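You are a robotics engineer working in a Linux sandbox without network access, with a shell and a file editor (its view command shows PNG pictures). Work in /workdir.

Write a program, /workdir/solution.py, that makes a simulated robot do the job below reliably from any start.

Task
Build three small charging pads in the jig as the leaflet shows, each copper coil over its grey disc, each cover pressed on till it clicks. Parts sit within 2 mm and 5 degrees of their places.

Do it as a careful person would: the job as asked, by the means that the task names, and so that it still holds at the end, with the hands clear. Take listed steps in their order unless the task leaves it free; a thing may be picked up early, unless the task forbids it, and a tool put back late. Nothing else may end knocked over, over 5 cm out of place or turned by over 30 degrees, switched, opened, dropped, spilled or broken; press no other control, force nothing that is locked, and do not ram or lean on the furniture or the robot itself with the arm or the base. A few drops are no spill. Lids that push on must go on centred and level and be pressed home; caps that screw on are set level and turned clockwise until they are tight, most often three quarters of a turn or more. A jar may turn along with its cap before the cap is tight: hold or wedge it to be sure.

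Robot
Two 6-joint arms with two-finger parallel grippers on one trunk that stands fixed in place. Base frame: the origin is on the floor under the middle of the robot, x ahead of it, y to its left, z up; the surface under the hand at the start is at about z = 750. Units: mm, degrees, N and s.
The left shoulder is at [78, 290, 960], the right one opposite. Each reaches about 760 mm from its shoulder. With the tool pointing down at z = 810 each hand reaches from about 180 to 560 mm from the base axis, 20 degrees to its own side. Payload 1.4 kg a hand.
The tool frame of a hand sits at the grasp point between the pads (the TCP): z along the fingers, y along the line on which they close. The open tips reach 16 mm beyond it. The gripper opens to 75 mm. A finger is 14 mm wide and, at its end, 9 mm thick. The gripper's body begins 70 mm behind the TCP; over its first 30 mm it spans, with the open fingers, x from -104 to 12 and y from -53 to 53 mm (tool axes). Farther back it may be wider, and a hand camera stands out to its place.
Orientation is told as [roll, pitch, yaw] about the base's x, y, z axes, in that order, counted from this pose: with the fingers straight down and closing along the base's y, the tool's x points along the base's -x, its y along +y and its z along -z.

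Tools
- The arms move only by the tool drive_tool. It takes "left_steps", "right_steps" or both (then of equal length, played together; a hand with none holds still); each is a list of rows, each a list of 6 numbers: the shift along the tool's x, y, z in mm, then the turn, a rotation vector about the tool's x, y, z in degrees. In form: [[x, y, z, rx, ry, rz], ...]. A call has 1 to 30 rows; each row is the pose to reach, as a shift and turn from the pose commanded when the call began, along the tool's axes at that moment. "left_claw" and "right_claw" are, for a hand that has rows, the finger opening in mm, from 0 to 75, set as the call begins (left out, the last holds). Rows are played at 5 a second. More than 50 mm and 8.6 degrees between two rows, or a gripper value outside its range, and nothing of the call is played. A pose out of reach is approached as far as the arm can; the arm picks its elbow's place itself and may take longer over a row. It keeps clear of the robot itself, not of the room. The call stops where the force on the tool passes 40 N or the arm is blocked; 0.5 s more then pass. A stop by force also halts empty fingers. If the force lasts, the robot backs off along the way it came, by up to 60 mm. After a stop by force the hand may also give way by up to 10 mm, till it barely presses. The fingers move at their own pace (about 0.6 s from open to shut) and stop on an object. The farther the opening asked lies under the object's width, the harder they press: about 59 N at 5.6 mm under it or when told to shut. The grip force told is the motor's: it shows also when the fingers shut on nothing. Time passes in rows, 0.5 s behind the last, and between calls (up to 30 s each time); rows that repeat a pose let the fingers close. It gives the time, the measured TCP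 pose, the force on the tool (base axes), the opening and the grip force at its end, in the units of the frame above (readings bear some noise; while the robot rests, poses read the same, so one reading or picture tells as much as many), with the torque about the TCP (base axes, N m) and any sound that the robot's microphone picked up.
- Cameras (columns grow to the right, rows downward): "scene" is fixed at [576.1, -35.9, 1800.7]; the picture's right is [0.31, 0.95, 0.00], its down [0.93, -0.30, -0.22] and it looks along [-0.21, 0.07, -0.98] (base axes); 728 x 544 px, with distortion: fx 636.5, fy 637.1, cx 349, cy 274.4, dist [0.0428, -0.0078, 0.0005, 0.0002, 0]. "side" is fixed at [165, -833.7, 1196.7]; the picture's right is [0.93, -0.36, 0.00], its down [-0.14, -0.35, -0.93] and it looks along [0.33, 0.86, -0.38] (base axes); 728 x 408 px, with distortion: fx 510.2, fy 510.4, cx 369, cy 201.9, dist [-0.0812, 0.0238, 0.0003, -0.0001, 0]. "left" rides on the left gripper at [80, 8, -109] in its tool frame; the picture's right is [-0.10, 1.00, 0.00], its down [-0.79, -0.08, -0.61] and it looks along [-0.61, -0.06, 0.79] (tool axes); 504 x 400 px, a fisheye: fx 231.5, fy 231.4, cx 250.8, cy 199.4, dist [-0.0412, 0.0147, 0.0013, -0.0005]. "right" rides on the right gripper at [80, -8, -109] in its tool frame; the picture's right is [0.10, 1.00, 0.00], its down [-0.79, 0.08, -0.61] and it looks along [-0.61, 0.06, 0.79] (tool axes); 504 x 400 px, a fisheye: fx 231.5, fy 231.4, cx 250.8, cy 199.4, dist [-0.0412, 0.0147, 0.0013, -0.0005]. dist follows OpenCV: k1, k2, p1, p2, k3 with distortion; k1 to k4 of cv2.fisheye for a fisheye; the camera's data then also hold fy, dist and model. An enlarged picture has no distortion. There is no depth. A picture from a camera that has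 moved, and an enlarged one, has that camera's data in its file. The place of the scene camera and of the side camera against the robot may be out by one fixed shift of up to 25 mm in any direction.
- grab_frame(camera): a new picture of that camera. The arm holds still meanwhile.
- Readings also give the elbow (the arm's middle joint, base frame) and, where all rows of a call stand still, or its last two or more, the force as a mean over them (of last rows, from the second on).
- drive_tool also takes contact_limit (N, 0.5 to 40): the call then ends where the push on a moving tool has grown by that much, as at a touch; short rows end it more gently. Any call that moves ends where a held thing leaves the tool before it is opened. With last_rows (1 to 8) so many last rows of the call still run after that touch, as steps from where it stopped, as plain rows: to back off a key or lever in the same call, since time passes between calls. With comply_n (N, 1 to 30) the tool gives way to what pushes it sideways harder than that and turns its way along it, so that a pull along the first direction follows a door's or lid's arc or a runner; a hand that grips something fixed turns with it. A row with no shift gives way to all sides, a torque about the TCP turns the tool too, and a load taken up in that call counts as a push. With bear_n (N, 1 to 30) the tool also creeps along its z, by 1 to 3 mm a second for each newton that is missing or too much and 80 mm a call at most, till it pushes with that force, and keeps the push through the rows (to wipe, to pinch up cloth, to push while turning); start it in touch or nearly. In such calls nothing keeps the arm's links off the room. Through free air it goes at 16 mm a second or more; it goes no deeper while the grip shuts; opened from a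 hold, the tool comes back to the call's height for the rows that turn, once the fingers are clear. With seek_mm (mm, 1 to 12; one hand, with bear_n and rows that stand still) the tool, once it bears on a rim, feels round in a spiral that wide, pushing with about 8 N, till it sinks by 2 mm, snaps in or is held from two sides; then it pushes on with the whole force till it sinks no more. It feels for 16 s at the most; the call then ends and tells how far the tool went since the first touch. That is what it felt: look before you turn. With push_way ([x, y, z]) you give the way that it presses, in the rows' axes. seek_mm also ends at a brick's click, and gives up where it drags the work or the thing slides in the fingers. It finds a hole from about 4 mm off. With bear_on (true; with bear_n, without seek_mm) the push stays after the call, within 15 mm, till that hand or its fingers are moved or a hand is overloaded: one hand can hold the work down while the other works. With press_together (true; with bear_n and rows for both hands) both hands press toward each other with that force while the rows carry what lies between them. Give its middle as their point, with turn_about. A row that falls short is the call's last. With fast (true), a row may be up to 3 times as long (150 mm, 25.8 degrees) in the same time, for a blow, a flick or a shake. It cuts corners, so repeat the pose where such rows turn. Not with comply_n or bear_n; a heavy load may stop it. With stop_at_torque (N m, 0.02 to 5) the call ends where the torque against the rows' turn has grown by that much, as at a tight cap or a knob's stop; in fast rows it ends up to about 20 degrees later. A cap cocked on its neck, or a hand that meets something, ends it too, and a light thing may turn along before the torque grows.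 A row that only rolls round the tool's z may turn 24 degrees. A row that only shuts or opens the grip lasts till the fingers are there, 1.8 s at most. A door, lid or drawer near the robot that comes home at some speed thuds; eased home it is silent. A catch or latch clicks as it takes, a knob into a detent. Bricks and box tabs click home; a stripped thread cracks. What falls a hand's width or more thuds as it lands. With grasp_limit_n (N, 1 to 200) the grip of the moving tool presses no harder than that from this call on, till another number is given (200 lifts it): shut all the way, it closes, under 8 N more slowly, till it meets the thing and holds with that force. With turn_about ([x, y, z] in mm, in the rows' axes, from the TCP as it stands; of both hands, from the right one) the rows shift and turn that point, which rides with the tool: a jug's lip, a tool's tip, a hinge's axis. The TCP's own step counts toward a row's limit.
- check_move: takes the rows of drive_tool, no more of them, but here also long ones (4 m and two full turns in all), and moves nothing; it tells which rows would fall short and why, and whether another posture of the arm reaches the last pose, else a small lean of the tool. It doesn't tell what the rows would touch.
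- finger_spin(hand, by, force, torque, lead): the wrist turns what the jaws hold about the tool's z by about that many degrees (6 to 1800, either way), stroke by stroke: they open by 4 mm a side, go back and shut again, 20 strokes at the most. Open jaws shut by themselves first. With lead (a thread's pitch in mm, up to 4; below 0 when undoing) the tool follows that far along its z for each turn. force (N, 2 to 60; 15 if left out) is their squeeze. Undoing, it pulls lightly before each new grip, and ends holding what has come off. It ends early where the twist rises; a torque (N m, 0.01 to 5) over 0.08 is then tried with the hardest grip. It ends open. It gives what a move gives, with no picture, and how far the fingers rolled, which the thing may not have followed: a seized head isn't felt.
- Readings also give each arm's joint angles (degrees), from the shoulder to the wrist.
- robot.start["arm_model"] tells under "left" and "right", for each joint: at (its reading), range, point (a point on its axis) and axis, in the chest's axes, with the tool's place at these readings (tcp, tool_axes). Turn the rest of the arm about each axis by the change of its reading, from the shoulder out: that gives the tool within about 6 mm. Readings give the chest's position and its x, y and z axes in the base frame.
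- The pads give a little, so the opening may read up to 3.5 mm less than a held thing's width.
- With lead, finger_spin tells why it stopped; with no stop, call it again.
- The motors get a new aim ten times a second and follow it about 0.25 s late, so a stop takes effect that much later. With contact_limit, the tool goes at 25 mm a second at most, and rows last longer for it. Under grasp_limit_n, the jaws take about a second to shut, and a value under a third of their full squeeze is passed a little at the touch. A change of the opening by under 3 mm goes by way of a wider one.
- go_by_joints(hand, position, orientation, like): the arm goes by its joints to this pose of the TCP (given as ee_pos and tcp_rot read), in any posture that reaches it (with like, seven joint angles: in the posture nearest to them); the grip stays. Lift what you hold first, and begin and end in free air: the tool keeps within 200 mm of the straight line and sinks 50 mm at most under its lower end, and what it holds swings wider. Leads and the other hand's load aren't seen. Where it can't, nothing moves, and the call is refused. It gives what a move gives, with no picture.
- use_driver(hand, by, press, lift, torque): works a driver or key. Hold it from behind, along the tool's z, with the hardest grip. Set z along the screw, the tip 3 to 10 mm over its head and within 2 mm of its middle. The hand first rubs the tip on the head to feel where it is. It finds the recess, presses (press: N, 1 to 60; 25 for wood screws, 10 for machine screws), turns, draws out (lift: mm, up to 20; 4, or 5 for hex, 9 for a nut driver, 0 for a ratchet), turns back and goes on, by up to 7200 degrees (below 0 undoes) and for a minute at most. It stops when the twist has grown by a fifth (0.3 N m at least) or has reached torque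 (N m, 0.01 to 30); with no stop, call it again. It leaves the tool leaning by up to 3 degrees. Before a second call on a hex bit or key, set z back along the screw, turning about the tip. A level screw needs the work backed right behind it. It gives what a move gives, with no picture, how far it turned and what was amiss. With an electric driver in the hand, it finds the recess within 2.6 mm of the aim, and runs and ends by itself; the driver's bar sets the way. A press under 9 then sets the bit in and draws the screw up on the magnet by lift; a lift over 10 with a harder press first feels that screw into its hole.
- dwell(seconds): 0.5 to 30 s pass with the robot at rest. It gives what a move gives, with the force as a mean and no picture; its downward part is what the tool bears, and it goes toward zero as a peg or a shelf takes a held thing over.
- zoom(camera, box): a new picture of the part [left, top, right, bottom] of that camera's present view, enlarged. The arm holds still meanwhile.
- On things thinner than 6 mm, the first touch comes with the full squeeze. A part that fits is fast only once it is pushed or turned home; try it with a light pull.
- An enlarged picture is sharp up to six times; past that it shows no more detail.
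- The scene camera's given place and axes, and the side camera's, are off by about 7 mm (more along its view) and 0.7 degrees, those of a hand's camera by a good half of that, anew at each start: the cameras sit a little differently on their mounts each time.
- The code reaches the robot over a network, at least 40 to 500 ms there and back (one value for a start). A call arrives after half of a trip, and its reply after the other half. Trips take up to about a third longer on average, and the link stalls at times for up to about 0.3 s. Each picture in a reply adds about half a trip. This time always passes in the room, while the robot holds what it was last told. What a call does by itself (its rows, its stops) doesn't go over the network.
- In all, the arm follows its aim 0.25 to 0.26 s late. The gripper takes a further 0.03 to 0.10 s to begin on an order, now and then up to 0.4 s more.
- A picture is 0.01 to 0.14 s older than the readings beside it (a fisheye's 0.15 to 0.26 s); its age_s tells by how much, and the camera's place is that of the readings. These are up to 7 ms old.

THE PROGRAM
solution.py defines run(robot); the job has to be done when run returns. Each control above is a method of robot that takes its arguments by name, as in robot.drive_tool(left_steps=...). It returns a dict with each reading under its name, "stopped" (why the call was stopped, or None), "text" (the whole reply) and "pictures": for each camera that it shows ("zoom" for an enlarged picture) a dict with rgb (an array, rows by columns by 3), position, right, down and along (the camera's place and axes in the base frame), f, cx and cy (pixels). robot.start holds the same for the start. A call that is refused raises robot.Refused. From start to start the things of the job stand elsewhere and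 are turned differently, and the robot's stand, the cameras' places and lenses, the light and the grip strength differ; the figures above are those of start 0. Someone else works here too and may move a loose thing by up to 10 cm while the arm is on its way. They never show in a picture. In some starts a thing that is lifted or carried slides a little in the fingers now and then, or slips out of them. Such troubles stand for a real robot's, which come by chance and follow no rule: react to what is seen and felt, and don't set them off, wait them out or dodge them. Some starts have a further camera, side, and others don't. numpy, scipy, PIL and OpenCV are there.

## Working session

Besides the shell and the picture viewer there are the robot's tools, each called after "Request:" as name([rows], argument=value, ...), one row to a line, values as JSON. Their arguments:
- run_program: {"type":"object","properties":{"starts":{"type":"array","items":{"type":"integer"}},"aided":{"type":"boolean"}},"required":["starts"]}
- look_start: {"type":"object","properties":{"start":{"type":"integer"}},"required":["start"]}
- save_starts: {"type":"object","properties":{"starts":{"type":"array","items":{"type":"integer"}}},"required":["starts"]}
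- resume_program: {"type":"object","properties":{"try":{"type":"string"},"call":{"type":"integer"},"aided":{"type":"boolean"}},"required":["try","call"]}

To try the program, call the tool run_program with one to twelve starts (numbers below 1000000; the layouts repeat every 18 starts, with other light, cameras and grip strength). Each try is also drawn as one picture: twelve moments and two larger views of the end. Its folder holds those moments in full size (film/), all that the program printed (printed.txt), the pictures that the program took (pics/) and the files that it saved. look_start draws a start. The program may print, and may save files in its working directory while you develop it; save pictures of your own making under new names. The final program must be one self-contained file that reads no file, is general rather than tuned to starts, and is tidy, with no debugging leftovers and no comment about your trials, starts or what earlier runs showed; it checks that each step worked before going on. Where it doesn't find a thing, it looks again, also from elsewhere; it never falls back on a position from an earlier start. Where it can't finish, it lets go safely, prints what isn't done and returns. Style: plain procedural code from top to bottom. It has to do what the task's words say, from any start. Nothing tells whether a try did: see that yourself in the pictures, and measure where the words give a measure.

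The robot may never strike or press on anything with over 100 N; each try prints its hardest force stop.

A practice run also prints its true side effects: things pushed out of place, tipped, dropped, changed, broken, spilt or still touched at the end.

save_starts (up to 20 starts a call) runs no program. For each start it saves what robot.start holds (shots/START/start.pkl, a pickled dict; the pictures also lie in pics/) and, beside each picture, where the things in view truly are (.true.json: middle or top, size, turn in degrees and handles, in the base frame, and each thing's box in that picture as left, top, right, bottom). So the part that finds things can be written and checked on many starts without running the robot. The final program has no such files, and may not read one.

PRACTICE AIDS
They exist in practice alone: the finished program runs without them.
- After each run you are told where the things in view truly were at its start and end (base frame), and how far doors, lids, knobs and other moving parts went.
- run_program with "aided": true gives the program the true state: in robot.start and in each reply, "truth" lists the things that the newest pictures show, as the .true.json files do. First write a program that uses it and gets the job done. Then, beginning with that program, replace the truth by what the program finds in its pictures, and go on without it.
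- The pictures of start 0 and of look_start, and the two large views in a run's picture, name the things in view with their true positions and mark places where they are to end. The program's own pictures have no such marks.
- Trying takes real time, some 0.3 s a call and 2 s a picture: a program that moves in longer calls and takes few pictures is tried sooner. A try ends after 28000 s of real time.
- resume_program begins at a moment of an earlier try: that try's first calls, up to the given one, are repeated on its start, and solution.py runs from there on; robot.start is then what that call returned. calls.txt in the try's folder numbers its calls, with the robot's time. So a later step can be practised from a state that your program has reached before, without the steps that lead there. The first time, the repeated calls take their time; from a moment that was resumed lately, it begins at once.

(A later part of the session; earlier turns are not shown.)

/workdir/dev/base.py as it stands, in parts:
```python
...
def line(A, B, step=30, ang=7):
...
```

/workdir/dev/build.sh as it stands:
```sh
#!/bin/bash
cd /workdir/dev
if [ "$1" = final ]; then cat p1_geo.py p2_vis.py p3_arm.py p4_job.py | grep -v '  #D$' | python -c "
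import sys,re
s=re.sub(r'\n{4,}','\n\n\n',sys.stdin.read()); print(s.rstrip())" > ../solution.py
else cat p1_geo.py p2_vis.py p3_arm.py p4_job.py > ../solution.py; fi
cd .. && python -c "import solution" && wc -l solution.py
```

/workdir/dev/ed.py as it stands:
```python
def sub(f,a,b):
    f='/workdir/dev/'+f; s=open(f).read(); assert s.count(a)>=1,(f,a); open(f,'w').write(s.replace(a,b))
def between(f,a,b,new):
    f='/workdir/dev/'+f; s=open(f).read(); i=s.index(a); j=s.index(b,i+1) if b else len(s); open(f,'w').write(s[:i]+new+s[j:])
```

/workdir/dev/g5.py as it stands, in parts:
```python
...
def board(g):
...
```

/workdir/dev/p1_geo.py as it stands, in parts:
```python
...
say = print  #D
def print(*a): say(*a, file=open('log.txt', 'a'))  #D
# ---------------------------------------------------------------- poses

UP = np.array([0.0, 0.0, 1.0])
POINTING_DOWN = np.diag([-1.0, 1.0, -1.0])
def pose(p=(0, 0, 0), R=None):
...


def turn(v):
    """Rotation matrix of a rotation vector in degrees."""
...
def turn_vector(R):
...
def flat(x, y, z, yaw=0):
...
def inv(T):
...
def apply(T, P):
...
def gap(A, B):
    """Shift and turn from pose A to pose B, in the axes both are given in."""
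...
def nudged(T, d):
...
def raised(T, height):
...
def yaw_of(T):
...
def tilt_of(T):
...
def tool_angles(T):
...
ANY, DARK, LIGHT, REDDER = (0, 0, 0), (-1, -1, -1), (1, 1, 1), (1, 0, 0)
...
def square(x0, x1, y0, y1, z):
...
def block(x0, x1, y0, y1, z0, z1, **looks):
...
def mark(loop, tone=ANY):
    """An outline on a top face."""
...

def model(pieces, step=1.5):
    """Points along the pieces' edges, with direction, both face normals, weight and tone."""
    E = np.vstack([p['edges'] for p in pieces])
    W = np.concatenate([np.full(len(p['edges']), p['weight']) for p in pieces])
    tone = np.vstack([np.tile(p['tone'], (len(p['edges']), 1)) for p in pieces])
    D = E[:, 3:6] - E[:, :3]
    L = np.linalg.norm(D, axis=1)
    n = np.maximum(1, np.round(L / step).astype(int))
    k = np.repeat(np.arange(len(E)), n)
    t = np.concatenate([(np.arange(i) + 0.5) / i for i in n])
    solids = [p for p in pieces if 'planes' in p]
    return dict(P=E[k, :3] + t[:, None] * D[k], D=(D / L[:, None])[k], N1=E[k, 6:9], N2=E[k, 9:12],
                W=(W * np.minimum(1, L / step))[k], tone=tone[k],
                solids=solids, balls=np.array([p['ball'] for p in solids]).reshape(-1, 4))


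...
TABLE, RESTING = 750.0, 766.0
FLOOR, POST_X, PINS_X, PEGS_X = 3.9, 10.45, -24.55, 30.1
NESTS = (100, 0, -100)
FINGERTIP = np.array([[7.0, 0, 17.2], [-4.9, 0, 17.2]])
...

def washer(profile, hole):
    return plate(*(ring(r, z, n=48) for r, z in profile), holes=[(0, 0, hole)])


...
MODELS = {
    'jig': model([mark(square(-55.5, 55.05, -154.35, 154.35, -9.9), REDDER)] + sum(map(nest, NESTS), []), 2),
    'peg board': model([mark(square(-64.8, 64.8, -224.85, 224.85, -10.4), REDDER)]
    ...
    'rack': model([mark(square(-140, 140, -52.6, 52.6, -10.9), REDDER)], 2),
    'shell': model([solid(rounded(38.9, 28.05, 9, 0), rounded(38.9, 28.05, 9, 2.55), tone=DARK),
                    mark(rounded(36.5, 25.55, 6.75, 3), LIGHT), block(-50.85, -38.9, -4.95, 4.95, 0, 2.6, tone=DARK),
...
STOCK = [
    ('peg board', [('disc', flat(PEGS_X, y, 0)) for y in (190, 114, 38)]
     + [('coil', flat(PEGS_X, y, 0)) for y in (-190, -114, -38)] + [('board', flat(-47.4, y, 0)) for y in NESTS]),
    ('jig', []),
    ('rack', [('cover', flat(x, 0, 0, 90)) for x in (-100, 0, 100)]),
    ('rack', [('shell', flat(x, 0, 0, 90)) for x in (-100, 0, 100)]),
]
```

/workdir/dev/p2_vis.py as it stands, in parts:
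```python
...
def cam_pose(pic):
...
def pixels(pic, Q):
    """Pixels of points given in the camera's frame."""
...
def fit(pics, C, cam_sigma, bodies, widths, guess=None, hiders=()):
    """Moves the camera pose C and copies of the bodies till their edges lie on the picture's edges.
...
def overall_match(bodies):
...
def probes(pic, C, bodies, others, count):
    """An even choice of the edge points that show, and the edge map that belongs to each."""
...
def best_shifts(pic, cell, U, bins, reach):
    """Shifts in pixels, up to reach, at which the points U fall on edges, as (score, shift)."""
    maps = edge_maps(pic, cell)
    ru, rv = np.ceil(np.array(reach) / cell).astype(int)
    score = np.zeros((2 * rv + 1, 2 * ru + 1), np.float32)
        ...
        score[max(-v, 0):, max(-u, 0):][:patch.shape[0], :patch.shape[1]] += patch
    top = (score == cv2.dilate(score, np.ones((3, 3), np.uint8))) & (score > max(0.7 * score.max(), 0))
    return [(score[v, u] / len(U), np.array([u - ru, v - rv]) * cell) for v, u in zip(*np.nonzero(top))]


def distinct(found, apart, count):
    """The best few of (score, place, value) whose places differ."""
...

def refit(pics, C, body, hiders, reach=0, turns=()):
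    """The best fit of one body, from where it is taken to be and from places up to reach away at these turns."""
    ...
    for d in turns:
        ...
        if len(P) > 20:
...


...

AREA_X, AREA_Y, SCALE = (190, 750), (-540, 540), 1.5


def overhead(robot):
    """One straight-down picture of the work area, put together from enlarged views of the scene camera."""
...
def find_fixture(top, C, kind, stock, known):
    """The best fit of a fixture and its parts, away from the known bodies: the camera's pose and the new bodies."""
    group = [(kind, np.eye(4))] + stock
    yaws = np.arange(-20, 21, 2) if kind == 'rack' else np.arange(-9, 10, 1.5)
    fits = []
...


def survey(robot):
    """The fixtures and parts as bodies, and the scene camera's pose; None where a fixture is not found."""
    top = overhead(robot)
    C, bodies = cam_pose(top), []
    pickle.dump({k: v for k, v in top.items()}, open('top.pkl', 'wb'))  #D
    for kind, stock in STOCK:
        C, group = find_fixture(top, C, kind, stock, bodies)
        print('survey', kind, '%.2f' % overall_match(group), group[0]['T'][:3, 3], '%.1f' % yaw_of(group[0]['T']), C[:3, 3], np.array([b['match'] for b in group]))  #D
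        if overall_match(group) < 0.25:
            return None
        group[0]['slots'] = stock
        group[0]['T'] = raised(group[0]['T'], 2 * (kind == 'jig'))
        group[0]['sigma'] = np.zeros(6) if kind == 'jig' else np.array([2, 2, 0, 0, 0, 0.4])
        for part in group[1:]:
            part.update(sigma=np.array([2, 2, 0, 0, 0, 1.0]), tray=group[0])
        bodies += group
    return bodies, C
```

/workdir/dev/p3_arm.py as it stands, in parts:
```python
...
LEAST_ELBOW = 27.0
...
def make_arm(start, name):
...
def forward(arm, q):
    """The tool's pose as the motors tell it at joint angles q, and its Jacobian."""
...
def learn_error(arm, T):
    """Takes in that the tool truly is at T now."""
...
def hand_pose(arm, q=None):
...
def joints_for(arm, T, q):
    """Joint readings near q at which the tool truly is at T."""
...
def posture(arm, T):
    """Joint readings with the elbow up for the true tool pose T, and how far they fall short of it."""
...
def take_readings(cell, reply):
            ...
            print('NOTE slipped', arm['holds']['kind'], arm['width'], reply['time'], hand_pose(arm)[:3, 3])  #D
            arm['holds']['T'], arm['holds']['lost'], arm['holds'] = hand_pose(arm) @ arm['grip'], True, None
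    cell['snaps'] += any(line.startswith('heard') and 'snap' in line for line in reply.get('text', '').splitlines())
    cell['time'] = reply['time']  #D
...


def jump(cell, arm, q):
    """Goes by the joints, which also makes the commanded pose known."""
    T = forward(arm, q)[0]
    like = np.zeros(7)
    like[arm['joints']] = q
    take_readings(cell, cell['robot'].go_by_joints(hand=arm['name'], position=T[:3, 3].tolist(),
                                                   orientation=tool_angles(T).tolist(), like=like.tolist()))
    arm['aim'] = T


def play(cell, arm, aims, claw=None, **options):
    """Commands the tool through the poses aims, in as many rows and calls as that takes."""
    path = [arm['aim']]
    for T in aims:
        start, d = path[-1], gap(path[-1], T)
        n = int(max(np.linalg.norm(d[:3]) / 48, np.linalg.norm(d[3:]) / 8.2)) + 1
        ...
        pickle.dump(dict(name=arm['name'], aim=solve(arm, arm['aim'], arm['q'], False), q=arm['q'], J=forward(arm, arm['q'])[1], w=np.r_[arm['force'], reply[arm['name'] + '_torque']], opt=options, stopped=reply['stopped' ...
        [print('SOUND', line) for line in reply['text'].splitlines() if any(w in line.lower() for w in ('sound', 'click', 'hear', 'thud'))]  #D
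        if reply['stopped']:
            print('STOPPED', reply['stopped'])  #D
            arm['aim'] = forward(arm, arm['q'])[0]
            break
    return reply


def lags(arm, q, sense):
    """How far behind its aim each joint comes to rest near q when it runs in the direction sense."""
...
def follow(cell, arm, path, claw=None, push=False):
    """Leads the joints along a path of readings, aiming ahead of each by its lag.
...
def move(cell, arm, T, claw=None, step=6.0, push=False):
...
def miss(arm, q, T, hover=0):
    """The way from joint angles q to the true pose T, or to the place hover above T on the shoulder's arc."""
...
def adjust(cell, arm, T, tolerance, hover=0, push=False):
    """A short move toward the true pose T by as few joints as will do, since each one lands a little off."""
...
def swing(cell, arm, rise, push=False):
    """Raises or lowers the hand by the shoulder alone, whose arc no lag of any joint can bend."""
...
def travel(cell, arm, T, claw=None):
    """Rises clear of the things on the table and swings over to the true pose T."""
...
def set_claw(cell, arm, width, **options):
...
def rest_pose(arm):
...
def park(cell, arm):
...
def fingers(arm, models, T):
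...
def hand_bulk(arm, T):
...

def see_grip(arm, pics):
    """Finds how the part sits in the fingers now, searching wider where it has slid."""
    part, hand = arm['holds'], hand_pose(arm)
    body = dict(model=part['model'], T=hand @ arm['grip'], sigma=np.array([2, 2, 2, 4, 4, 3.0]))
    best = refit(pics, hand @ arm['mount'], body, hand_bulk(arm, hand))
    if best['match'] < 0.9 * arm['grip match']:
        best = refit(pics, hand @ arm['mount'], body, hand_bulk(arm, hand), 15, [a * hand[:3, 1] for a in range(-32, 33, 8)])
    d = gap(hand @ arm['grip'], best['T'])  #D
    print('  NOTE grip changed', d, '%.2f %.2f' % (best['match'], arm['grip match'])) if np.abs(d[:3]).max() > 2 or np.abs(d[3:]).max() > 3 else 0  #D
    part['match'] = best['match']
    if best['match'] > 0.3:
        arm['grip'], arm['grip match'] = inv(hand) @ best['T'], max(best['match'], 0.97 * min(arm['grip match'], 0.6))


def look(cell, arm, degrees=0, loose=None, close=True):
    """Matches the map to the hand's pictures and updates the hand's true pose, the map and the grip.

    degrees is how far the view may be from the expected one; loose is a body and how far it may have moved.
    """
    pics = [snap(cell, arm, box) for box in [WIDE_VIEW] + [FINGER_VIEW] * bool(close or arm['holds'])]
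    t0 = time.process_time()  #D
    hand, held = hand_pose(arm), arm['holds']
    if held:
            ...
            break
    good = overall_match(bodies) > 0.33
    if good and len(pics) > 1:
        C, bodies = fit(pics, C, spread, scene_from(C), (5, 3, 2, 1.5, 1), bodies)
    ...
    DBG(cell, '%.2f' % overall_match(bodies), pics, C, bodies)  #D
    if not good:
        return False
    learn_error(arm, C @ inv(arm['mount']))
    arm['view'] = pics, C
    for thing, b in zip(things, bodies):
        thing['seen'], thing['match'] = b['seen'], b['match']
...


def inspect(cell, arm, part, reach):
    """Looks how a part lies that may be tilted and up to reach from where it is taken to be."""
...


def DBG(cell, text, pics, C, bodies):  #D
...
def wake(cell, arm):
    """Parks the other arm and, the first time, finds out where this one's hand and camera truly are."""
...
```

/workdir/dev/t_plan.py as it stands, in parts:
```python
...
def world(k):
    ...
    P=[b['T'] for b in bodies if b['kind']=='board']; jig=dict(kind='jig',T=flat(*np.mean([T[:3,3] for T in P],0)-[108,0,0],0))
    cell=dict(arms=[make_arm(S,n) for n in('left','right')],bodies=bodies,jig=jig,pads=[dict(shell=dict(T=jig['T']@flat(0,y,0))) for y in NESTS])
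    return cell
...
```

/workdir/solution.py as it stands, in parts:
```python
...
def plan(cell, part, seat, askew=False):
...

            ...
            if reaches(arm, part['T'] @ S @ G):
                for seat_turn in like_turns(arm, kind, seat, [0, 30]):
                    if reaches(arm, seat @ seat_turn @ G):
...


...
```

View /workdir/a.png

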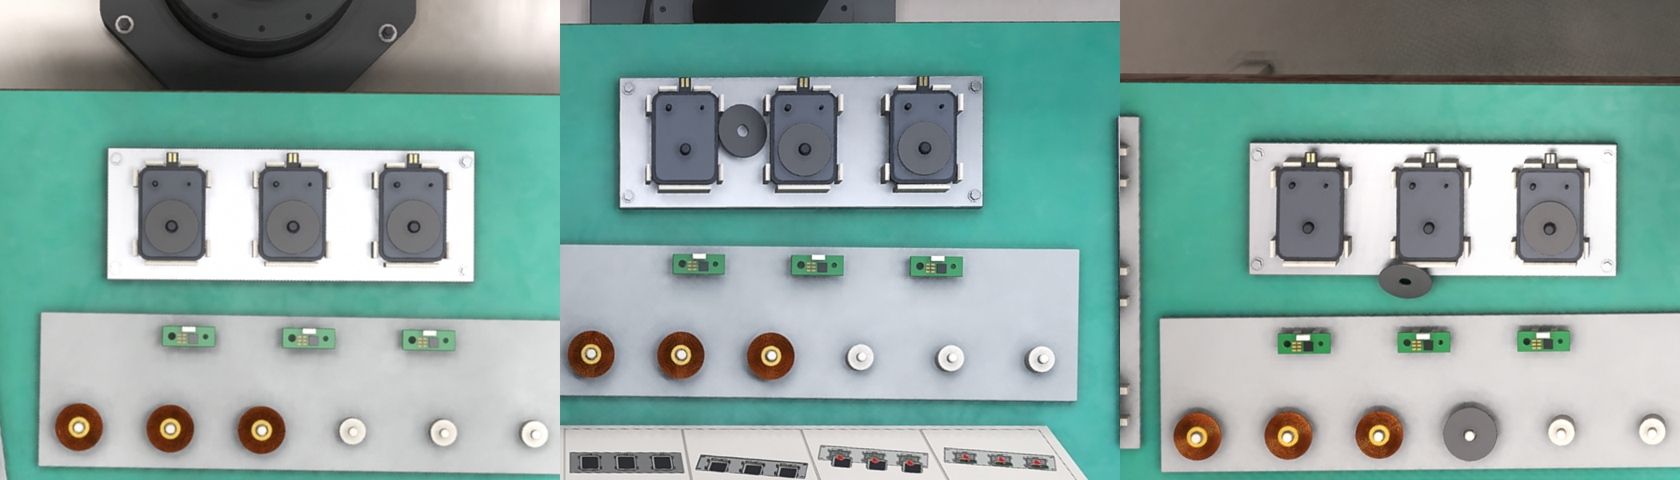

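```bash
cd /workdir/dev; python - <<'E'
from ed import *
# ---- p1
sub('p1_geo.py','''def model(pieces, step=1.5):
    """Points along the pieces' edges, with direction, both face normals, weight and tone."""''','''def model(pieces, step=1.5, unseen=()):
    """Points along the pieces' edges, with direction, both face normals, weight and tone.

    unseen are boxes that the fingers must keep clear of but the pictures are not matched to.
    """''')
sub('p1_geo.py','''                solids=solids, balls=np.array([p['ball'] for p in solids]).reshape(-1, 4))''','''                solids=solids, balls=np.array([p['ball'] for p in solids]).reshape(-1, 4),
                bulk=[p['planes'] for p in solids + [block(*box) for box in unseen]])''')
between('p1_geo.py',"    'jig': model(","    'shell': model(",'''    'jig': model([mark(square(-55.5, 55.05, -154.35, 154.35, -9.9), REDDER)] + sum(map(nest, NESTS), []), 2,
                 [(-55, 55, -154, 154, -18, -12)]),
    'peg board': model([mark(square(-64.8, 64.8, -224.85, 224.85, -10.4), REDDER)] + sum(map(peg, range(-190, 191, 76)), []), 2,
                       [(-65, 65, -225, 225, -16, -11)] + [(-54, -41, y - 12, y + 12, -11, 0) for y in NESTS]),
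    'shell rack': rack([(x - 20, x + 20, y - 3.5, y + 3.5) for x in (-100, 0, 100) for y in (-22.5, 22.5)]),
    'cover rack': rack([(x + s - 3, x + s + 3, -47, 47) for x in (-100, 0, 100) for s in (-13, 13)]),
''')
sub('p1_geo.py','''def washer(profile''','''def rack(rails):
    return model([mark(square(-140, 140, -52.6, 52.6, -10.9), REDDER)], 2,
                 [(-140, 140, -52.6, 52.6, -16, -11)] + [(*rail, -11, 0) for rail in rails])


def washer(profile''')
sub('p1_geo.py',"    ('rack', [('cover'","    ('cover rack', [('cover'")
sub('p1_geo.py',"    ('rack', [('shell'","    ('shell rack', [('shell'")
# ---- p2
sub('p2_vis.py',"max(0.7 * score.max(), 0)","max(0.55 * score.max(), 0)")
between('p2_vis.py','def refit(','# -------','''def refit(pics, C, body, hiders, starts=(), reach=0, allowed=None, count=5, level=UP):
    """Fits of one body, best first: from where it is taken to be and from places around the poses starts.

    These places lie up to reach away, across the direction level. Poses seen edge-on or not allowed are left out.
    """
    def sound(T):
        ray = C[:3, 3] - T[:3, 3]
        return ray @ T[:3, 2] > 0.22 * np.linalg.norm(ray) and (not allowed or allowed(T))

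    pic, found = pics[0], []
    for T in starts:
        moved, q = dict(body, T=T), apply(inv(C), T[:3, 3])
        P, bins = probes(pic, C, [moved], hiders + [moved], 150)
        if len(P) > 20:
            for score, shift in best_shifts(pic, 2, pixels(pic, apply(inv(C), P)), bins, [reach * pic['f'] / q[2]] * 2):
                ray = C[:3, :3] @ (q + np.r_[shift * q[2] / pic['f'], 0])
                place = pose(C[:3, 3] + ray * ((T[:3, 3] - C[:3, 3]) @ level) / (ray @ level), T[:3, :3])
                if sound(place):
                    found.append((score, np.r_[place[:3, 3], 12 * T[:3, :2].ravel()], place))
    fits = [fit(pics, C, np.zeros(6), [dict(body, T=T)], (6, 4, 2.5, 1.5, 1, 1), hiders=hiders)[1][0]
            for T in [body['T']] + distinct(found, 3, count)]
    for b in fits:
        b['score'] = b['match'] * b['seen'] / (b['seen'] + 10) + 0.03 * (b is fits[0])
    return sorted((b for b in fits if sound(b['T'])), key=lambda b: -b['score'])


''')
sub('p2_vis.py',"if kind == 'rack' else","if 'rack' in kind else")
between('p2_vis.py','def survey(',None,'''def survey(robot):
    """The fixtures and parts as bodies, and the scene camera's pose; no bodies where a fixture is not found."""
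    top = overhead(robot)
    C, bodies = cam_pose(top), []
    pickle.dump({k: v for k, v in top.items() if isinstance(k, str)}, open('top.pkl', 'wb'))  #D
    for kind, stock in STOCK:
        C, group = find_fixture(top, C, kind, stock, bodies)
        print('survey', kind, '%.2f' % overall_match(group), group[0]['T'][:3, 3], '%.1f' % yaw_of(group[0]['T']), C[:3, 3], np.array([b['match'] for b in group]))  #D
        if overall_match(group) < 0.25:
            return [], C
        group[0]['slots'] = stock
        group[0]['T'] = raised(group[0]['T'], 2 * (kind == 'jig'))
        group[0]['sigma'] = np.zeros(6) if kind == 'jig' else np.array(TRAY_SIGMA)
        for part in group[1:]:
            part.update(sigma=np.array(PART_SIGMA), tray=group[0], stocked=True)
        bodies += group
    return bodies, C


def follow_tray(top, C, tray, bodies):
    """Moves a tray and the parts still on it in the map, if the picture shows it somewhere else."""
    group = [tray] + [b for b in bodies if b.get('tray') is tray and b['stocked']]
    stock = [(b['kind'], inv(tray['T']) @ b['T']) for b in group[1:]]
    found = find_fixture(top, C, tray['kind'], stock, [b for b in bodies if 'slots' in b and b is not tray])[1]
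    if overall_match(found) > 0.35:
        d = gap(tray['T'], found[0]['T'])
        print('  tray', tray['kind'], '%.2f' % overall_match(found), d)  #D
        if 5 < np.hypot(d[0], d[1]) + 2 * abs(d[5]) < 200:
            for old, new in zip(group, found):
                old['T'] = flat(*new['T'][:2, 3], old['T'][2, 3], yaw_of(new['T']))
                old['sigma'] = np.array(TRAY_SIGMA if old is tray else PART_SIGMA)


''')
sub('p2_vis.py',"SCALE = (190, 750), (-540, 540), 1.5\n","SCALE = (190, 750), (-540, 540), 1.5\nTRAY_SIGMA, PART_SIGMA, STRAY_SIGMA = (2, 2, 0, 0, 0, 0.4), (2, 2, 0, 0, 0, 1.0), (3, 3, 3, 6, 6, 4.0)\n")
# ---- p3
between('p3_arm.py','def jump(','def play(','''def jump(cell, arm, q):
    """Goes by the joints, which also makes the commanded pose known."""
    arm['aim'] = forward(arm, q + (lags(arm, q, 1) + lags(arm, q, -1)) / 2)[0]
    like = np.zeros(7)
    like[arm['joints']] = q
    try:
        take_readings(cell, cell['robot'].go_by_joints(hand=arm['name'], position=arm['aim'][:3, 3].tolist(),
                                                       orientation=tool_angles(arm['aim']).tolist(), like=like.tolist()))
    except cell['robot'].Refused:
        print('NOTE jump refused')  #D
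        arm['aim'] = forward(arm, arm['q'])[0]
    print('   jump miss', arm['q'] - q)  #D


''')
sub('p3_arm.py','''            arm['aim'] = forward(arm, arm['q'])[0]
            break
''','''            jump(cell, arm, arm['q'])
            break
''')
sub('p3_arm.py','''        [print('SOUND', line) for line in reply['text'].splitlines() if any(w in line.lower() for w in ('sound', 'click', 'hear', 'thud'))]  #D''','''        [print('SOUND', line[:150]) for line in reply['text'].splitlines() if any(w in line.lower() for w in ('sound', 'click', 'hear', 'thud', 'out of reach'))]  #D''')
sub('p3_arm.py','''            arm['holds']['T'], arm['holds']['lost'], arm['holds'] = hand_pose(arm) @ arm['grip'], True, None
''','''            arm['holds'].update(T=hand_pose(arm) @ arm['grip'], lost=True)
            arm['holds'] = None
''')
between('p3_arm.py','def see_grip(','def look(','''def see_grip(arm, pics):
    """Finds how the part sits in the fingers now, searching wider where it has slid or turned."""
    part, before = arm['holds'], arm['grip']

    def between_pads(T):
        return np.linalg.norm(gap(before, T)[:3]) < 10 and abs(gap(before, T)[1]) < 3

    body = dict(model=part['model'], T=before, sigma=np.array([2, 1, 2, 3, 4, 3.0]))
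    bulk = hand_bulk(arm, np.eye(4))
    fits = refit(pics, arm['mount'], body, bulk, allowed=between_pads)
    if not fits or fits[0]['match'] < 0.9 * arm['grip match']:
        turns = [(0, a, 0) for a in range(-32, 33, 8)] + [a * before[:3, 2] for a in (-16, -8, 8, 16) if part['kind'] == 'cover']
        starts = [nudged(before, np.r_[0, 0, 0, d]) for d in turns]
        fits = refit(pics, arm['mount'], body, bulk, starts, 8, between_pads, level=arm['mount'][:3, 2])
    part['match'] = fits[0]['match'] if fits else 0
    d = gap(before, fits[0]['T']) if fits else np.full(6, 99.)  #D
    print('  NOTE grip changed', d, '%.2f %.2f' % (part['match'], arm['grip match'])) if np.abs(d[:3]).max() > 2 or np.abs(d[3:]).max() > 3 else 0  #D
    if part['match'] > 0.3:
        arm['grip'], arm['grip match'] = fits[0]['T'], max(part['match'], 0.97 * min(arm['grip match'], 0.6))


''')
sub('p3_arm.py','''    good = overall_match(bodies) > 0.33
''','''    good = overall_match(bodies) > 0.33 and (len(arm['sights']) < 3 or np.linalg.norm(gap(expected, C)[:3]) < 20)
''')
sub('p3_arm.py','''    if not good:
        return False
    learn_error(arm, C @ inv(arm['mount']))
    arm['view'] = pics, C
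''','''    arm['view'] = pics, C if good else expected
    if not good:
        return False
    learn_error(arm, C @ inv(arm['mount']))
''')
between('p3_arm.py','def inspect(','def DBG','''def apart_from_others(cell, part):
    """A test of whether a pose is clear of the other parts of the same kind."""
    others = [b['T'][:3, 3] for b in cell['bodies'] if b['kind'] == part['kind'] and b is not part and not b.get('lost')]
    return lambda T: all(np.linalg.norm(T[:2, 3] - p[:2]) > 14 for p in others)


def tilted(T, tilts):
    """The pose T and copies of it tipped all round by each of the angles tilts."""
    ways = [(tilt, a) for tilt in tilts for a in np.radians(range(0, 360, 90 if tilt < 15 else 45))]
    return [T] + [nudged(T, tilt * np.array([0, 0, 0, np.cos(a), np.sin(a), 0])) for tilt, a in ways]


def inspect(cell, arm, part, reach, starts=None):
    """Looks how a part lies that may be tilted and up to reach from where it is taken to be, or from the starts."""
    part['lost'] = True
    look(cell, arm, 2)
    pics, C = arm['view']
    body = dict(part, sigma=np.array(STRAY_SIGMA if starts else (2, 2, 2, 4, 4, 2.0)))
    fits = refit(pics, C, body, hand_bulk(arm, C @ inv(arm['mount'])), starts or tilted(part['T'], [10]), reach,
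                 apart_from_others(cell, part), 10 if starts else 5)
    print('  inspect', np.array([b['score'] for b in fits]), gap(part['T'], fits[0]['T']) if fits else '')  #D
    DBG(cell, 'inspect', pics, C, fits[:1])  #D
    if fits and fits[0]['score'] > 0.3:
        part.update(T=fits[0]['T'], sigma=np.array([1, 1, 1, 2, 2, 1.0]), lost=False)
    return not part['lost']


''')
E
cat > p4_job.py <<'E'
# ---------------------------------------------------------------- choosing a grip
# A hold tells where the pads meet a part (x, z), how wide it is there, and how high the fingertips end (and the
# upper one at most, where the hand leans sideways). A seat is a body and the place on it where a part is to lie.

HOLDS = {
    'shell': dict(x=0, z=1.2, width=56, tips=-4.5, upper=0),
    'disc': dict(x=0, z=1, width=45, tips=-2.4, upper=0),
    'coil': dict(x=0, z=0.9, width=40, tips=-1.9, upper=0),
    'board': dict(x=0, z=0.8, width=44, tips=-2.2, upper=0),
    'cover': dict(x=0, z=5.5, width=56, tips=1.5, upper=5.5),
}
POST_HOLD = dict(x=POST_X, z=7, width=8.7, tips=FLOOR, upper=9)
ROUND = ('disc', 'coil')
GRIP_FORCE, OPENING = 22, 14
# How far above its seat a part first meets what guides it, and the height at which it must be centred on it.
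ENTRY = {'shell': (4.7, 2.7), 'disc': (6.0, 4.5), 'coil': (4.0, 2.6), 'board': (5.4, 4.0), 'cover': (2.4, 1.0)}
# Points on the end of a finger, and the far corners of the gripper's body.
FINGER_END = np.array([(x, y, z) for z, back, thick in ((17.2, -5, 2.5), (12, -8, 3.3), (4, -14, 4.8), (-10, -24, 7.5))
                       for x in np.linspace(back, 7, 4) for y in (0, thick)])
KNUCKLES = [(-104, -53, -70), (-104, 53, -70)]


def place(seat):
    return seat[0]['T'] @ seat[1]


def seat_of(cell, kind, k):
    if kind == 'shell':
        return cell['jig'], flat(0, NESTS[k], 0.1)
    x, z = dict(disc=(POST_X, FLOOR), coil=(POST_X, FLOOR + 2), board=(PINS_X, FLOOR), cover=(0, 2.3))[kind]
    return cell['pads'][k]['shell'], flat(x, 0, z)


def free_seats(cell, part):
    """Where else the part can rest: the empty places of its tray and, for a shell, the empty nests."""
    seats = [(part['tray'], slot) for kind, slot in part['tray']['slots'] if kind == part['kind']]
    seats += [seat_of(cell, 'shell', k) for k in range(3) if part['kind'] == 'shell']
    free = apart_from_others(cell, part)
    return [seat for seat in seats if free(place(seat))]


def grip_pose(hold, pitch, skew, roll):
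    """The tool's pose in the part's frame, leaning forward by pitch and sideways by roll, and turned by skew."""
    R = turn((0, 0, skew)) @ turn((roll, 0, 0)) @ turn((0, -pitch, 0)) @ POINTING_DOWN
    pad = np.array([1 + np.clip(pitch / 4, -3, 3), 0, 0])
    tips = min(hold['tips'], hold['upper'] - abs(R[2, 1]) * hold['width'] / 2)
    pad[2] = (hold['z'] + ((FINGERTIP - pad) @ R[2]).min() - tips) / R[2, 2]
    return pose(np.array([hold['x'], 0, hold['z']]) - R @ pad, R)


def is_stray(part):
    """Whether the part lies off any seat, so that its height and tilt are open."""
    return part['sigma'][2] > 0


def like_turns(arm, kind, T, most):
    """Turns of a part at T that make no difference to it; a round one is turned to suit the arm."""
    if kind in ROUND:
        way = T[:2, 3] - arm['points'][0, :2]
        outward = np.degrees(np.arctan2(way[1], way[0]))
        return [flat(0, 0, 0, np.clip(outward, -limit, limit) - yaw_of(T)) for limit in most]
    return [np.eye(4)] + [flat(0, 0, 0, 180)] * (kind == 'cover')


def has_room(cell, T):
    """Whether the hand at T is clear of the robot's trunk and of the leaflet behind the peg board."""
    back = apply(T, (60, 0, -150))
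    x, y, z = apply(inv(cell['peg board']['T']) @ T, KNUCKLES).T
    return T[2, 2] < -0.79 and (back[0] > 200 or abs(back[1]) > 280) and ((x < 90 + 0.58 * z) | (np.abs(y) > 235)).all()


def reaches(cell, arm, T):
    if np.linalg.norm(apply(T, (-45, 0, -240))[:2] - arm['points'][0, :2]) > 570 or not has_room(cell, T):
        return False
    q, short = posture(arm, raised(T, 12))
    return short < 0.5 and q[2] > LEAST_ELBOW + 6


def blocked(cell, part, T, width):
    """How far the fingers at T would have to rise to close on the part without meeting anything else."""
    P = apply(T, np.vstack([(FINGER_END + (0, w / 2, 0)) * (1, s, 1) for s in (1, -1) for w in width + np.linspace(0, OPENING, 3)]))
    rise = TABLE - P[:, 2].min()
    for b in cell['bodies']:
        if b is not part and not b.get('lost') and ('slots' in b or np.linalg.norm((b['T'] - T)[:2, 3]) < 100):
            Q = apply(inv(b['T']), P)
            for planes in b['model']['bulk']:
                over = (Q[:, :2] @ planes[:-2, :2].T < planes[:-2, 3] + planes[:-2, 2] * planes[-2, 3]).all(1)
                rise = max([rise, *(planes[-1, 3] - Q[over, 2])])
    return rise


def plan(cell, part, target=None, askew=False):
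    """The easiest grip with which one arm both takes the part and reaches the pose target, or None.

    askew allows grips that reach farther but only do for carrying.
    """
    kind, stray = part['kind'], is_stray(part)
    grips = [(HOLDS[kind], (pitch, 0, 0)) for pitch in range(-10 if stray else 0, 36, 5)]
    if askew and kind == 'shell':
        grips += [(POST_HOLD, (pitch, skew, 0)) for pitch in range(0, 31, 5) for skew in (90, -90) + (0, 180) * stray]
    if askew and kind == 'cover':
        grips += [(HOLDS[kind], (pitch, a * 1.2 * k, b * k))
                  for k in range(1, 18) for pitch in (0, -12, 20) for a in (1, -1) for b in (1, -1)]
    options = []
    for hold, lean in grips:
        G = grip_pose(hold, *lean)
        for arm in cell['arms']:
            turns = like_turns(arm, kind, part['T'], [35])
            if stray and kind in ROUND:
                turns = [flat(0, 0, 0, yaw - yaw_of(part['T'])) for yaw in range(-105, 106, 15)]
            for S in turns:
                T = part['T'] @ S @ G
                cost = abs(lean[0]) + 3 * abs(lean[2]) + 15 * (hold is POST_HOLD)
                cost += np.linalg.norm(T[:2, 3] - arm['points'][0, :2]) / 100
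                if stray and has_room(cell, T):
                    rise = blocked(cell, part, raised(T, max(0.3, -hold['tips'])), hold['width'])
                    cost += 12 * max(0, rise - 0.7) + 0.5 * tilt_of(T @ pose(R=POINTING_DOWN)) + abs(tool_angles(T)[2]) / 30
                options.append(dict(cost=cost, arm=arm, hold=hold, lean=lean, G=G, turn=S, seat_turn=np.eye(4)))
    for way in sorted(options, key=lambda o: o['cost']):
        if reaches(cell, way['arm'], part['T'] @ way['turn'] @ way['G']):
            if target is None:
                return way
            for S in like_turns(way['arm'], kind, target, [0, 30]):
                if reaches(cell, way['arm'], target @ S @ way['G']):
                    return dict(way, seat_turn=S)
    return None


# ---------------------------------------------------------------- taking and setting down

def servo(cell, arm, goal, tolerance, hover=0, tries=8):
    """Moves and looks till the hand is within tolerance of goal(), as miss counts it."""
    held = arm['holds']
    for attempt in range(tries + 1):
        error = miss(arm, arm['q'], goal(), hover)
        print('  servo', error)  #D
        if (np.abs(error) < np.array(tolerance) * (1 + 0.1 * attempt)).all():
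            return True
        if attempt == tries or not adjust(cell, arm, goal(), tolerance, hover) or not look(cell, arm) or arm['holds'] is not held:
            return False


def draw_up(cell, arm):
    move(cell, arm, raised(hand_pose(arm), 25), step=5)


def let_go(cell, arm):
    """Opens the fingers a little and draws the hand up."""
    if arm['holds']:
        arm['holds']['T'], arm['holds'] = hand_pose(arm) @ arm['grip'], None
    follow(cell, arm, [arm['q']])
    set_claw(cell, arm, arm['width'] + 7)
    draw_up(cell, arm)


def pick(cell, part, way):
    """Takes the part and lifts it clear; tells whether it is in the fingers."""
    arm, hold, stray = way['arm'], way['hold'], is_stray(part)
    part['T'] = part['T'] @ way['turn']

    def goal(height=0):
        return raised(part['T'] @ way['G'], height)

    def in_sight():
        return part['match'] > 0.28

    opening = hold['width'] + OPENING + abs(way['lean'][2]) / 4
    travel(cell, arm, goal(55), opening)
    if not (look(cell, arm, 4, (part, (3, 3, stray, 2 * stray, 2 * stray, 3)), close=False) and in_sight()):
        part['lost'] = True
        return False
    feel = stray and hold['tips'] < 0 or hold is POST_HOLD
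    hover = feel * (1.5 + max(0, -hold['tips']))
    if not (move(cell, arm, goal(16), step=12) and look(cell, arm, 1.5) and in_sight()
            and servo(cell, arm, lambda: goal(16), (4, 3, 5, 3, 3, 4)) and in_sight()
            and servo(cell, arm, lambda: goal(hover), (1.5, 1.0, 0.7 + 0.5 * feel, 0.8, 2, 2)) and in_sight()):
        draw_up(cell, arm)
        jump(cell, arm, arm['q'])
        return False
    if feel:
        backed = hold is POST_HOLD or blocked(cell, part, goal(), hold['width']) > -hold['tips'] - 1.5
        print('  feel', backed)  #D
        move(cell, arm, goal(-3 * backed), push=True)
    set_claw(cell, arm, 0, grasp_limit_n=GRIP_FORCE)
    print('  closed', arm['width'])  #D
    if not -4 < arm['width'] - hold['width'] < 2 + abs(way['lean'][2]) / 2:
        set_claw(cell, arm, opening)
        draw_up(cell, arm)
        return False
    grip = inv(hand_pose(arm)) @ part['T']
    grip[1, 3] -= apply(grip, (hold['x'], 0, hold['z']))[1]
    arm.update({'holds': part, 'grip': grip, 'grip match': 1.0, 'slip width': hold['width'] - 5.5})
    part['stocked'] = False
    draw_up(cell, arm)
    if arm['holds']:
        look(cell, arm, 1.5)
    print('  grip vs plan', gap(inv(way['G']), arm['grip']), 'width', arm['width'], 'tips %.2f' % tip_depth(arm))  #D
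    return arm['holds'] is part


def tip_depth(arm):
    """How far the fingertips reach below the part in the hand."""
    tips = [FINGERTIP + (0, s * arm['width'] / 2, 0) for s in (1, -1)]
    return -apply(inv(arm['grip']), np.vstack(tips))[:, 2].min()


def seat_grip(cell, arm, target, G):
    """The tool's pose that sets the held part on the pose target, as level as the arm's reach allows."""
    for share in np.linspace(0, 1, 6):
        slant = share * turn_vector(G[:3, :3] @ arm['grip'][:3, :3])
        T = target @ pose(R=turn(slant)) @ inv(arm['grip'])
        if has_room(cell, T) and posture(arm, raised(T, 8))[1] < 1:
            break
    return T


def insert(cell, arm, target, G, slack):
    """Carries the held part over target() and lowers it onto its guide; tells whether it has gone in.

    slack widens the tolerances for a place that has no guide.
    """
    kind = arm['holds']['kind']
    entry, mouth = ENTRY[kind]
    tolerance = np.minimum(np.array([0.55, 0.55, 1.5, 1.2, 1.5, 0.8]) * slack, 2)

    def goal(height=0):
        return raised(seat_grip(cell, arm, target(), G), height)

    def offset():
        return gap(target(), hand_pose(arm) @ arm['grip'])

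    def seen(degrees=0):
        return arm['holds'] and look(cell, arm, degrees)

    if not (travel(cell, arm, goal(45)) and seen(4) and move(cell, arm, goal(entry + 10), step=12) and seen(1.5)):
        return False
    for attempt in range(6):
        centred = servo(cell, arm, lambda: goal(mouth), tolerance, entry + 3.5 - mouth)
        if not arm['holds']:
            return False
        lowest = 0 if kind in ('shell', 'cover') else max(0, tip_depth(arm))
        for depth in (2, 7) if centred else ():
            if depth == 2:
                swing(cell, arm, lowest - depth - offset()[2], push=True)
            else:
                adjust(cell, arm, goal(lowest - depth), tolerance, push=True)
            if not seen():
                return False
            aside, height = np.hypot(*offset()[:2]) / slack, offset()[2]
            print('  down', depth, offset(), 'lowest %.2f' % lowest, arm['force'])  #D
            if aside < 1.4 and height < (0.7 if kind == 'cover' and slack == 1 else max(lowest + 0.8, mouth - 1, slack / 2)):
                return True
            if aside > 2.5:
                break
        if centred and aside < 1 and height < mouth + 0.5 * slack and attempt > 0:
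            return True
        swing(cell, arm, entry + 3.5 - offset()[2])
        if not seen():
            return False
    return False


def carry(cell, part, seat, way):
    """Takes the part, sets it on the seat, lets go and looks how it lies."""
    arm, slack = way['arm'], 3 if seat[0] is part['tray'] else 1

    def target():
        return place(seat) @ way['seat_turn']

    print('==', part['kind'], part['T'][:3, 3], 'to', place(seat)[:2, 3], arm['name'], way['lean'], '%.0f' % way['cost'], cell['time'])  #D
    if not wake(cell, arm):
        return
    if pick(cell, part, way):
        TEST_DROP(cell, arm, target())  #D
        seated = any(arm['holds'] and insert(cell, arm, target, way['G'], slack) for _ in range(2))
        if arm['holds'] and not seated:
            print('NOTE not seated')  #D
            travel(cell, arm, raised(seat_grip(cell, arm, target(), way['G']), 20))
            move(cell, arm, seat_grip(cell, arm, target(), way['G']), step=3, push=True)
        if arm['holds']:
            let_go(cell, arm)
    if not part.get('lost'):
        inspect(cell, arm, part, 10)


def TEST_DROP(cell, arm, target):  #D
    part = arm['holds']  #D
    rng = cell.setdefault('rng', np.random.default_rng(int(abs(cell['jig']['T'][0, 3]) * 1000)))  #D
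    if not part.get('dropped') and rng.random() < DROP_CHANCE:  #D
        part['dropped'], here = True, hand_pose(arm)  #D
        d = gap(here, raised(target @ inv(arm['grip']), 45)) * rng.uniform(0.15, 1)  #D
        T = nudged(here, d); T[2, 3] = RESTING + 60  #D
        travel(cell, arm, T)  #D
        if arm['holds']:  #D
            part.update(T=hand_pose(arm) @ arm['grip'], lost=True)  #D
            arm['holds'] = None  #D
            set_claw(cell, arm, arm['width'] + 12)  #D
            print('NOTE test drop', part['T'][:3, 3])  #D
DROP_CHANCE = 0.0  #D


def lies_on(part, seat, slack=1):
    """Whether the part, as last inspected, lies flat on the seat; the map then takes it to be there."""
    T = place(seat)
    d, tilt = gap(T, part['T']), tilt_of(part['T'])
    twist = 0 if part['kind'] in ROUND else (d[5] + 90) % 180 - 90 if part['kind'] == 'cover' else d[5]
    print('  placed', d, 'tilt %.1f' % tilt) if np.hypot(d[0], d[1]) < 15 else 0  #D
    if (d[2] + 0.3 * tilt > 2.6 or d[2] < -4 or tilt > 5.5
            or np.hypot(d[0], d[1]) > 1.6 * slack + max(0, -d[2]) or abs(twist) > 4 * slack):
        return False
    x, y = T[:2, 3] + d[:2] * (part['kind'] != 'disc')
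    part.update(T=flat(x, y, T[2, 3], yaw_of(part['T'])), sigma=np.array([0.5, 0.5, 0, 0, 0, 0.4]) * slack)
    return True


def press_cover(cell, k, cover):
    """Presses the middle of a cover with shut fingers till it clicks."""
    def goal(height):
        return place(seat_of(cell, 'cover', k)) @ pose((1, 0, 28 + height), POINTING_DOWN)

    arm, before = cell['arms'][int(goal(0)[1, 3] < 0)], cell['snaps']
    if wake(cell, arm):
        travel(cell, arm, goal(35), 0)
        look(cell, arm, 4, close=False)
        move(cell, arm, goal(12))
        for force in (12, 28):
            if cell['snaps'] == before and look(cell, arm, 2) and servo(cell, arm, lambda: goal(6), (1.5, 1.5, 2, 2, 2, 6)):
                move(cell, arm, goal(-1), step=3, push=True)
                play(cell, arm, [arm['aim']] * 12, bear_n=force)
                print('  pressed', force, arm['force'])  #D
                play(cell, arm, [raised(arm['aim'], 15 + force)])
                jump(cell, arm, joints_for(arm, goal(18), arm['q']))
        travel(cell, arm, goal(18), 70)
        inspect(cell, arm, cover, 5)


# ---------------------------------------------------------------- the job

def find_again(cell, part):
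    """Looks for a part that is not where it was: in the scene camera first, then with a hand from close by."""
    for arm in cell['arms']:
        park(cell, arm)
    top, C = overhead(cell['robot']), cell['scene']
    pickle.dump((dict(top), part['kind'], part['T'], {k: v for k, v in cell.items() if k not in ('robot', 'arms')}), open('lost%d.pkl' % cell['time'], 'wb'))  #D
    for tray in cell['bodies']:
        if 'slots' in tray and tray is not cell['jig']:
            follow_tray(top, C, tray, cell['bodies'])
    last = flat(*part['T'][:2, 3], min(part['T'][2, 3], RESTING + 8), yaw_of(part['T']))
    fits = from_above(top, C, part, last, apart_from_others(cell, part))
    print('NOTE lost', part['kind'], last[:3, 3], [('%.2f' % b['score'], b['T'][:3, 3].round().tolist(), round(tilt_of(b['T']))) for b in fits[:4]])  #D
    places = distinct([(b['score'], b['T'][:2, 3], (b['T'], 12)) for b in fits if b['score'] > 0.25], 20, 3)
    for T, reach in places + [(last, 45)]:
        level = flat(*T[:2, 3], RESTING, yaw_of(T))
        part.update(T=level, sigma=np.array(PART_SIGMA))
        way = plan(cell, part, askew=True)
        if way and wake(cell, way['arm']):
            travel(cell, way['arm'], raised(level @ way['turn'] @ way['G'], 40), 70)
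            starts = [raised(S, z - S[2, 3]) for S in [T] + tilted(level, [12, 25]) for z in (753, 764, 775)]
            if inspect(cell, way['arm'], part, reach, starts):
                return True
    part['T'] = last
    return False


def from_above(top, C, part, last, allowed):
    """Fits of a part, best first, at any turn within some way of where it last was."""
    yaws = [0] if part['kind'] in ROUND else range(0, 360, 8)
    starts = [S for yaw in yaws for S in tilted(flat(*last[:2, 3], TABLE + 12, yaw), [25, 42] * (part['kind'] in ROUND))]
    return refit([top], C, dict(part, T=last, sigma=np.array(STRAY_SIGMA)), [], starts, 140, allowed, 16)


def detour(cell, part, seat, cost):
    """A free seat by way of which the part gets to its own more easily than at this cost, and the grip to get there."""
    options = []
    for stop in free_seats(cell, part) if part['kind'] in ('shell', 'cover') else ():
        T = place(stop)
        if all(np.linalg.norm((T - other)[:2, 3]) > 20 for other in part.get('stops', []) + [part['T'], place(seat)]):
            first = plan(cell, part, T, askew=stop[0] is part['tray'])
            second = first and plan(cell, dict(part, T=T, sigma=np.array(PART_SIGMA)), place(seat))
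            onward = second['cost'] if second else 200
            if first and max(first['cost'], onward) < cost - 3:
                options.append((first['cost'] + onward, stop, first))
    return min(options, key=lambda o: o[0])[1:] if options else None


def fit_part(cell, part, k):
    """Puts a part in its place in pad k, taking it up anew where it doesn't lie flat; tells whether it does."""
    seat, snaps = seat_of(cell, part['kind'], k), cell['snaps']
    for _ in range(12):
        if part['kind'] == 'cover' and not part.get('lost') and cell['snaps'] == snaps:
            d = gap(place(seat), part['T'])
            if np.hypot(d[0], d[1]) < 2 + max(0, -d[2]) and d[2] < 3.5:
                press_cover(cell, k, part)
        if part['kind'] == 'cover' and cell['snaps'] > snaps:
            part.update(T=place(seat), sigma=np.array([0.5, 0.5, 0, 0, 0, 0.4]), lost=False)
            return True
        if part.get('lost'):
            if not find_again(cell, part):
                return False
            continue
        if (part['kind'] != 'cover' or gap(place(seat), part['T'])[2] < 0.5) and lies_on(part, seat):
            return True
        if is_stray(part):
            any(lies_on(part, other, 3 if other[0] is part['tray'] else 1) for other in free_seats(cell, part))
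        way = plan(cell, part, place(seat))
        other = detour(cell, part, seat, way['cost'] if way else 999) if not way or way['cost'] > 33 else None
        if other:
            carry(cell, part, *other)
            part['stops'] = part.get('stops', []) + [part['T']]
        elif way:
            carry(cell, part, seat, way)
        else:
            return False
    return False


def next_pair(cell, parts, nests):
    """The part to fit next and its nest: of the best way to share the parts out, the hardest pair within reach.

    That leaves free places for the detours that a far nest or a far part needs.
    """
    ways = [[plan(cell, part, place(seat_of(cell, part['kind'], k))) for k in nests] for part in parts]
    costs = np.array([[way['cost'] if way else 50.0 for way in row] for row in ways])
    far = (costs == 50).all(1)
    costs[far] += costs.min(0)
    columns = range(len(nests))
    order = min(itertools.permutations(range(len(parts)), len(nests)), key=lambda o: (costs[o, columns] ** 2).sum())
    k = max(columns, key=lambda j: costs[order[j], j] * (not far[order[j]]))
    return order[k], nests[k]


def CHECKPOINT(cell):  #D
    pickle.dump({k: v for k, v in cell.items() if k != 'robot'} | dict(arms=[{k: v for k, v in a.items() if k != 'view'} for a in cell['arms']]), open('cp_%d.pkl' % cell['time'], 'wb'))  #D
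    print('CHECKPOINT', cell['time'])  #D


def build(cell):
    """Goes through the leaflet's steps, each for all three pads."""
    for step, kind in enumerate(HOLDS):
        parts = [b for b in cell['bodies'] if b['kind'] == kind]
        nests = [k for k, pad in enumerate(cell['pads']) if len(pad) == step]
        while nests:
            i, k = next_pair(cell, parts, nests)
            part = parts.pop(i)
            nests.remove(k)
            if fit_part(cell, part, k):
                cell['pads'][k][kind] = part
            else: print('FAIL', kind, k)  #D
            CHECKPOINT(cell)  #D


def map_table(cell):
    """Surveys the table with the arms aside, and again with them elsewhere if a fixture is not seen."""
    for shift in ((0, 0, 0), (-70, 70, 40), (-60, -120, 60)):
        for arm in cell['arms']:
            jump(cell, arm, posture(arm, nudged(rest_pose(arm), np.r_[shift * np.array([1, arm['side'], 1]), 0, 0, 0]))[0])
            arm['parked'] = True
        cell['bodies'], cell['scene'] = survey(cell['robot'])
        if cell['bodies']:
            cell.update({b['kind']: b for b in cell['bodies'] if 'slots' in b})
            return True
    return False


def run(robot):
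    cell = dict(robot=robot, arms=[make_arm(robot.start, name) for name in ('left', 'right')], pads=[{}, {}, {}], snaps=0)
    cell['loud'] = True  #D
    take_readings(cell, robot.start)
    if not map_table(cell):
        print('Nothing is built: the jig or a tray of parts is not to be seen.')
        return
    try:
        build(cell)
    except robot.Refused as refusal:
        print('The robot refused a call:', refusal)
    for arm in cell['arms']:
        if arm['holds']:
            swing(cell, arm, RESTING - (hand_pose(arm) @ arm['grip'])[2, 3], push=True)
            let_go(cell, arm)
        park(cell, arm)
    for k, pad in enumerate(cell['pads']):
        missing = [kind for kind in HOLDS if kind not in pad]
        print(f'Pad {k + 1} is not done, it lacks: ' + ', '.join(missing) if missing else f'Pad {k + 1} is built.')
    say([len(pad) for pad in cell['pads']], cell['snaps'], cell['time'])  #D
E
./build.sh; sed -i "s/    cell=dict(arms=\[make_arm(S,n) for n in('left','right')\],bodies=bodies,/    for b in bodies: b['sigma']=np.array(PART_SIGMA)\n    pb=dict(kind='peg board',model=MODELS['peg board'],slots=STOCK[0][1],T=flat(*np.mean([T[:3,3] for T in P],0)+[47.4,0,0],0)); jig.update(model=MODELS['jig'],slots=[])\n    cell=dict({'peg board':pb},arms=[make_arm(S,n) for n in('left','right')],bodies=bodies+[pb,jig],/" t_plan.py; cat > t_plan2.py <<'E'
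from t_plan import *
for k in map(int,sys.argv[1:]):
    cell=world(k); s='%2d'%k; t=time.time()
    for kind in ('shell','disc','coil','board','cover'):
        parts=[b for b in cell['bodies'] if b['kind']==kind]; s+=' | '+kind[:3]
        if kind in('shell','cover'):
            m=sorted(parts,key=lambda b:b['T'][0,3]); tray=dict(T=np.eye(4),slots=[(kind,b['T'].copy()) for b in m])
            for p in parts: p['tray']=tray
        nests=[0,1,2]
        while nests:
            i,n=next_pair(cell,parts,nests); p=parts.pop(i); nests.remove(n); seat=seat_of(cell,kind,n); s+=' %d:'%n
            for _ in range(4):
                way=plan(cell,p,place(seat))
                o=detour(cell,p,seat,way['cost'] if way else 999) if (not way or way['cost']>33) and 'tray' in p else None
                if o: s+=o[1]['arm']['name'][0]+str(np.round(o[1]['lean']).astype(int).tolist()).replace(' ','')+'>'; p['T']=place(o[0])@o[1]['seat_turn']; p['stops']=p.get('stops',[])+[p['T']]
                else: s+=way['arm']['name'][0]+str(way['lean'][0]) if way else 'FAIL'; p['T']=place(seat); break
    print(s,'%.0fs'%(time.time()-t),flush=True)
E
export OMP_NUM_THREADS=1; (python t_plan2.py 0 1 2 3 4 5 6 7 8 > /tmp/a.txt 2>&1 & python t_plan2.py 9 10 11 12 13 14 15 16 17 > /tmp/b.txt 2>&1; wait); cat /tmp/a.txt /tmp/b.txt
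```

```text
1534 solution.py
 0 | she 2:l5 1:l0 0:l0 | dis 1:l15 2:l10 0:l5 | coi 0:r15 2:r10 1:r5 | boa 1:r0 0:l0 2:r0 | cov 1:r0 2:r0 0:r0 1s
 1 | she 2:l30 1:l0 0:l0 | dis 0:l25 1:l20 2:l15 | coi 2:r30 1:r20 0:r15 | boa 0:l15 1:r5 2:l5 | cov 0:r15 1:r0 2:r[0,5,-4]>r0 4s
Traceback (most recent call last):
  File "/workdir/dev/t_plan2.py", line 14, in <module>
    o=detour(cell,p,seat,way['cost'] if way else 999) if (not way or way['cost']>33) and 'tray' in p else None
      ~~~~~~^^^^^^^^^^^^^^^^^^^^^^^^^^^^^^^^^^^^^^^^^
  File "/workdir/dev/../solution.py", line 1428, in detour
    first = plan(cell, part, T, askew=stop[0] is part['tray'])
  File "/workdir/dev/../solution.py", line 1150, in plan
    grips += [(POST_HOLD, (pitch, skew, 0)) for pitch in range(0, 31, 5) for skew in (90, -90) + (0, 180) * stray]
                                                                                                 ~~~~~~~~~^~~~~~~
TypeError: can't multiply sequence by non-int of type 'numpy.bool'
 9 | she 2:l20 1:l0 0:l0 | dis 2:r20 0:l15 1:l10 | coi 0:r10 1:r5 2:r5 | boa 0:l0 1:r0 2:r0 | cov 2:r0 1:r0 0:r0 2s
Traceback (most recent call last):
  File "/workdir/dev/t_plan2.py", line 14, in <module>
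    o=detour(cell,p,seat,way['cost'] if way else 999) if (not way or way['cost']>33) and 'tray' in p else None
      ~~~~~~^^^^^^^^^^^^^^^^^^^^^^^^^^^^^^^^^^^^^^^^^
  File "/workdir/dev/../solution.py", line 1428, in detour
    first = plan(cell, part, T, askew=stop[0] is part['tray'])
  File "/workdir/dev/../solution.py", line 1150, in plan
    grips += [(POST_HOLD, (pitch, skew, 0)) for pitch in range(0, 31, 5) for skew in (90, -90) + (0, 180) * stray]
                                                                                                 ~~~~~~~~~^~~~~~~
TypeError: can't multiply sequence by non-int of type 'numpy.bool'
```

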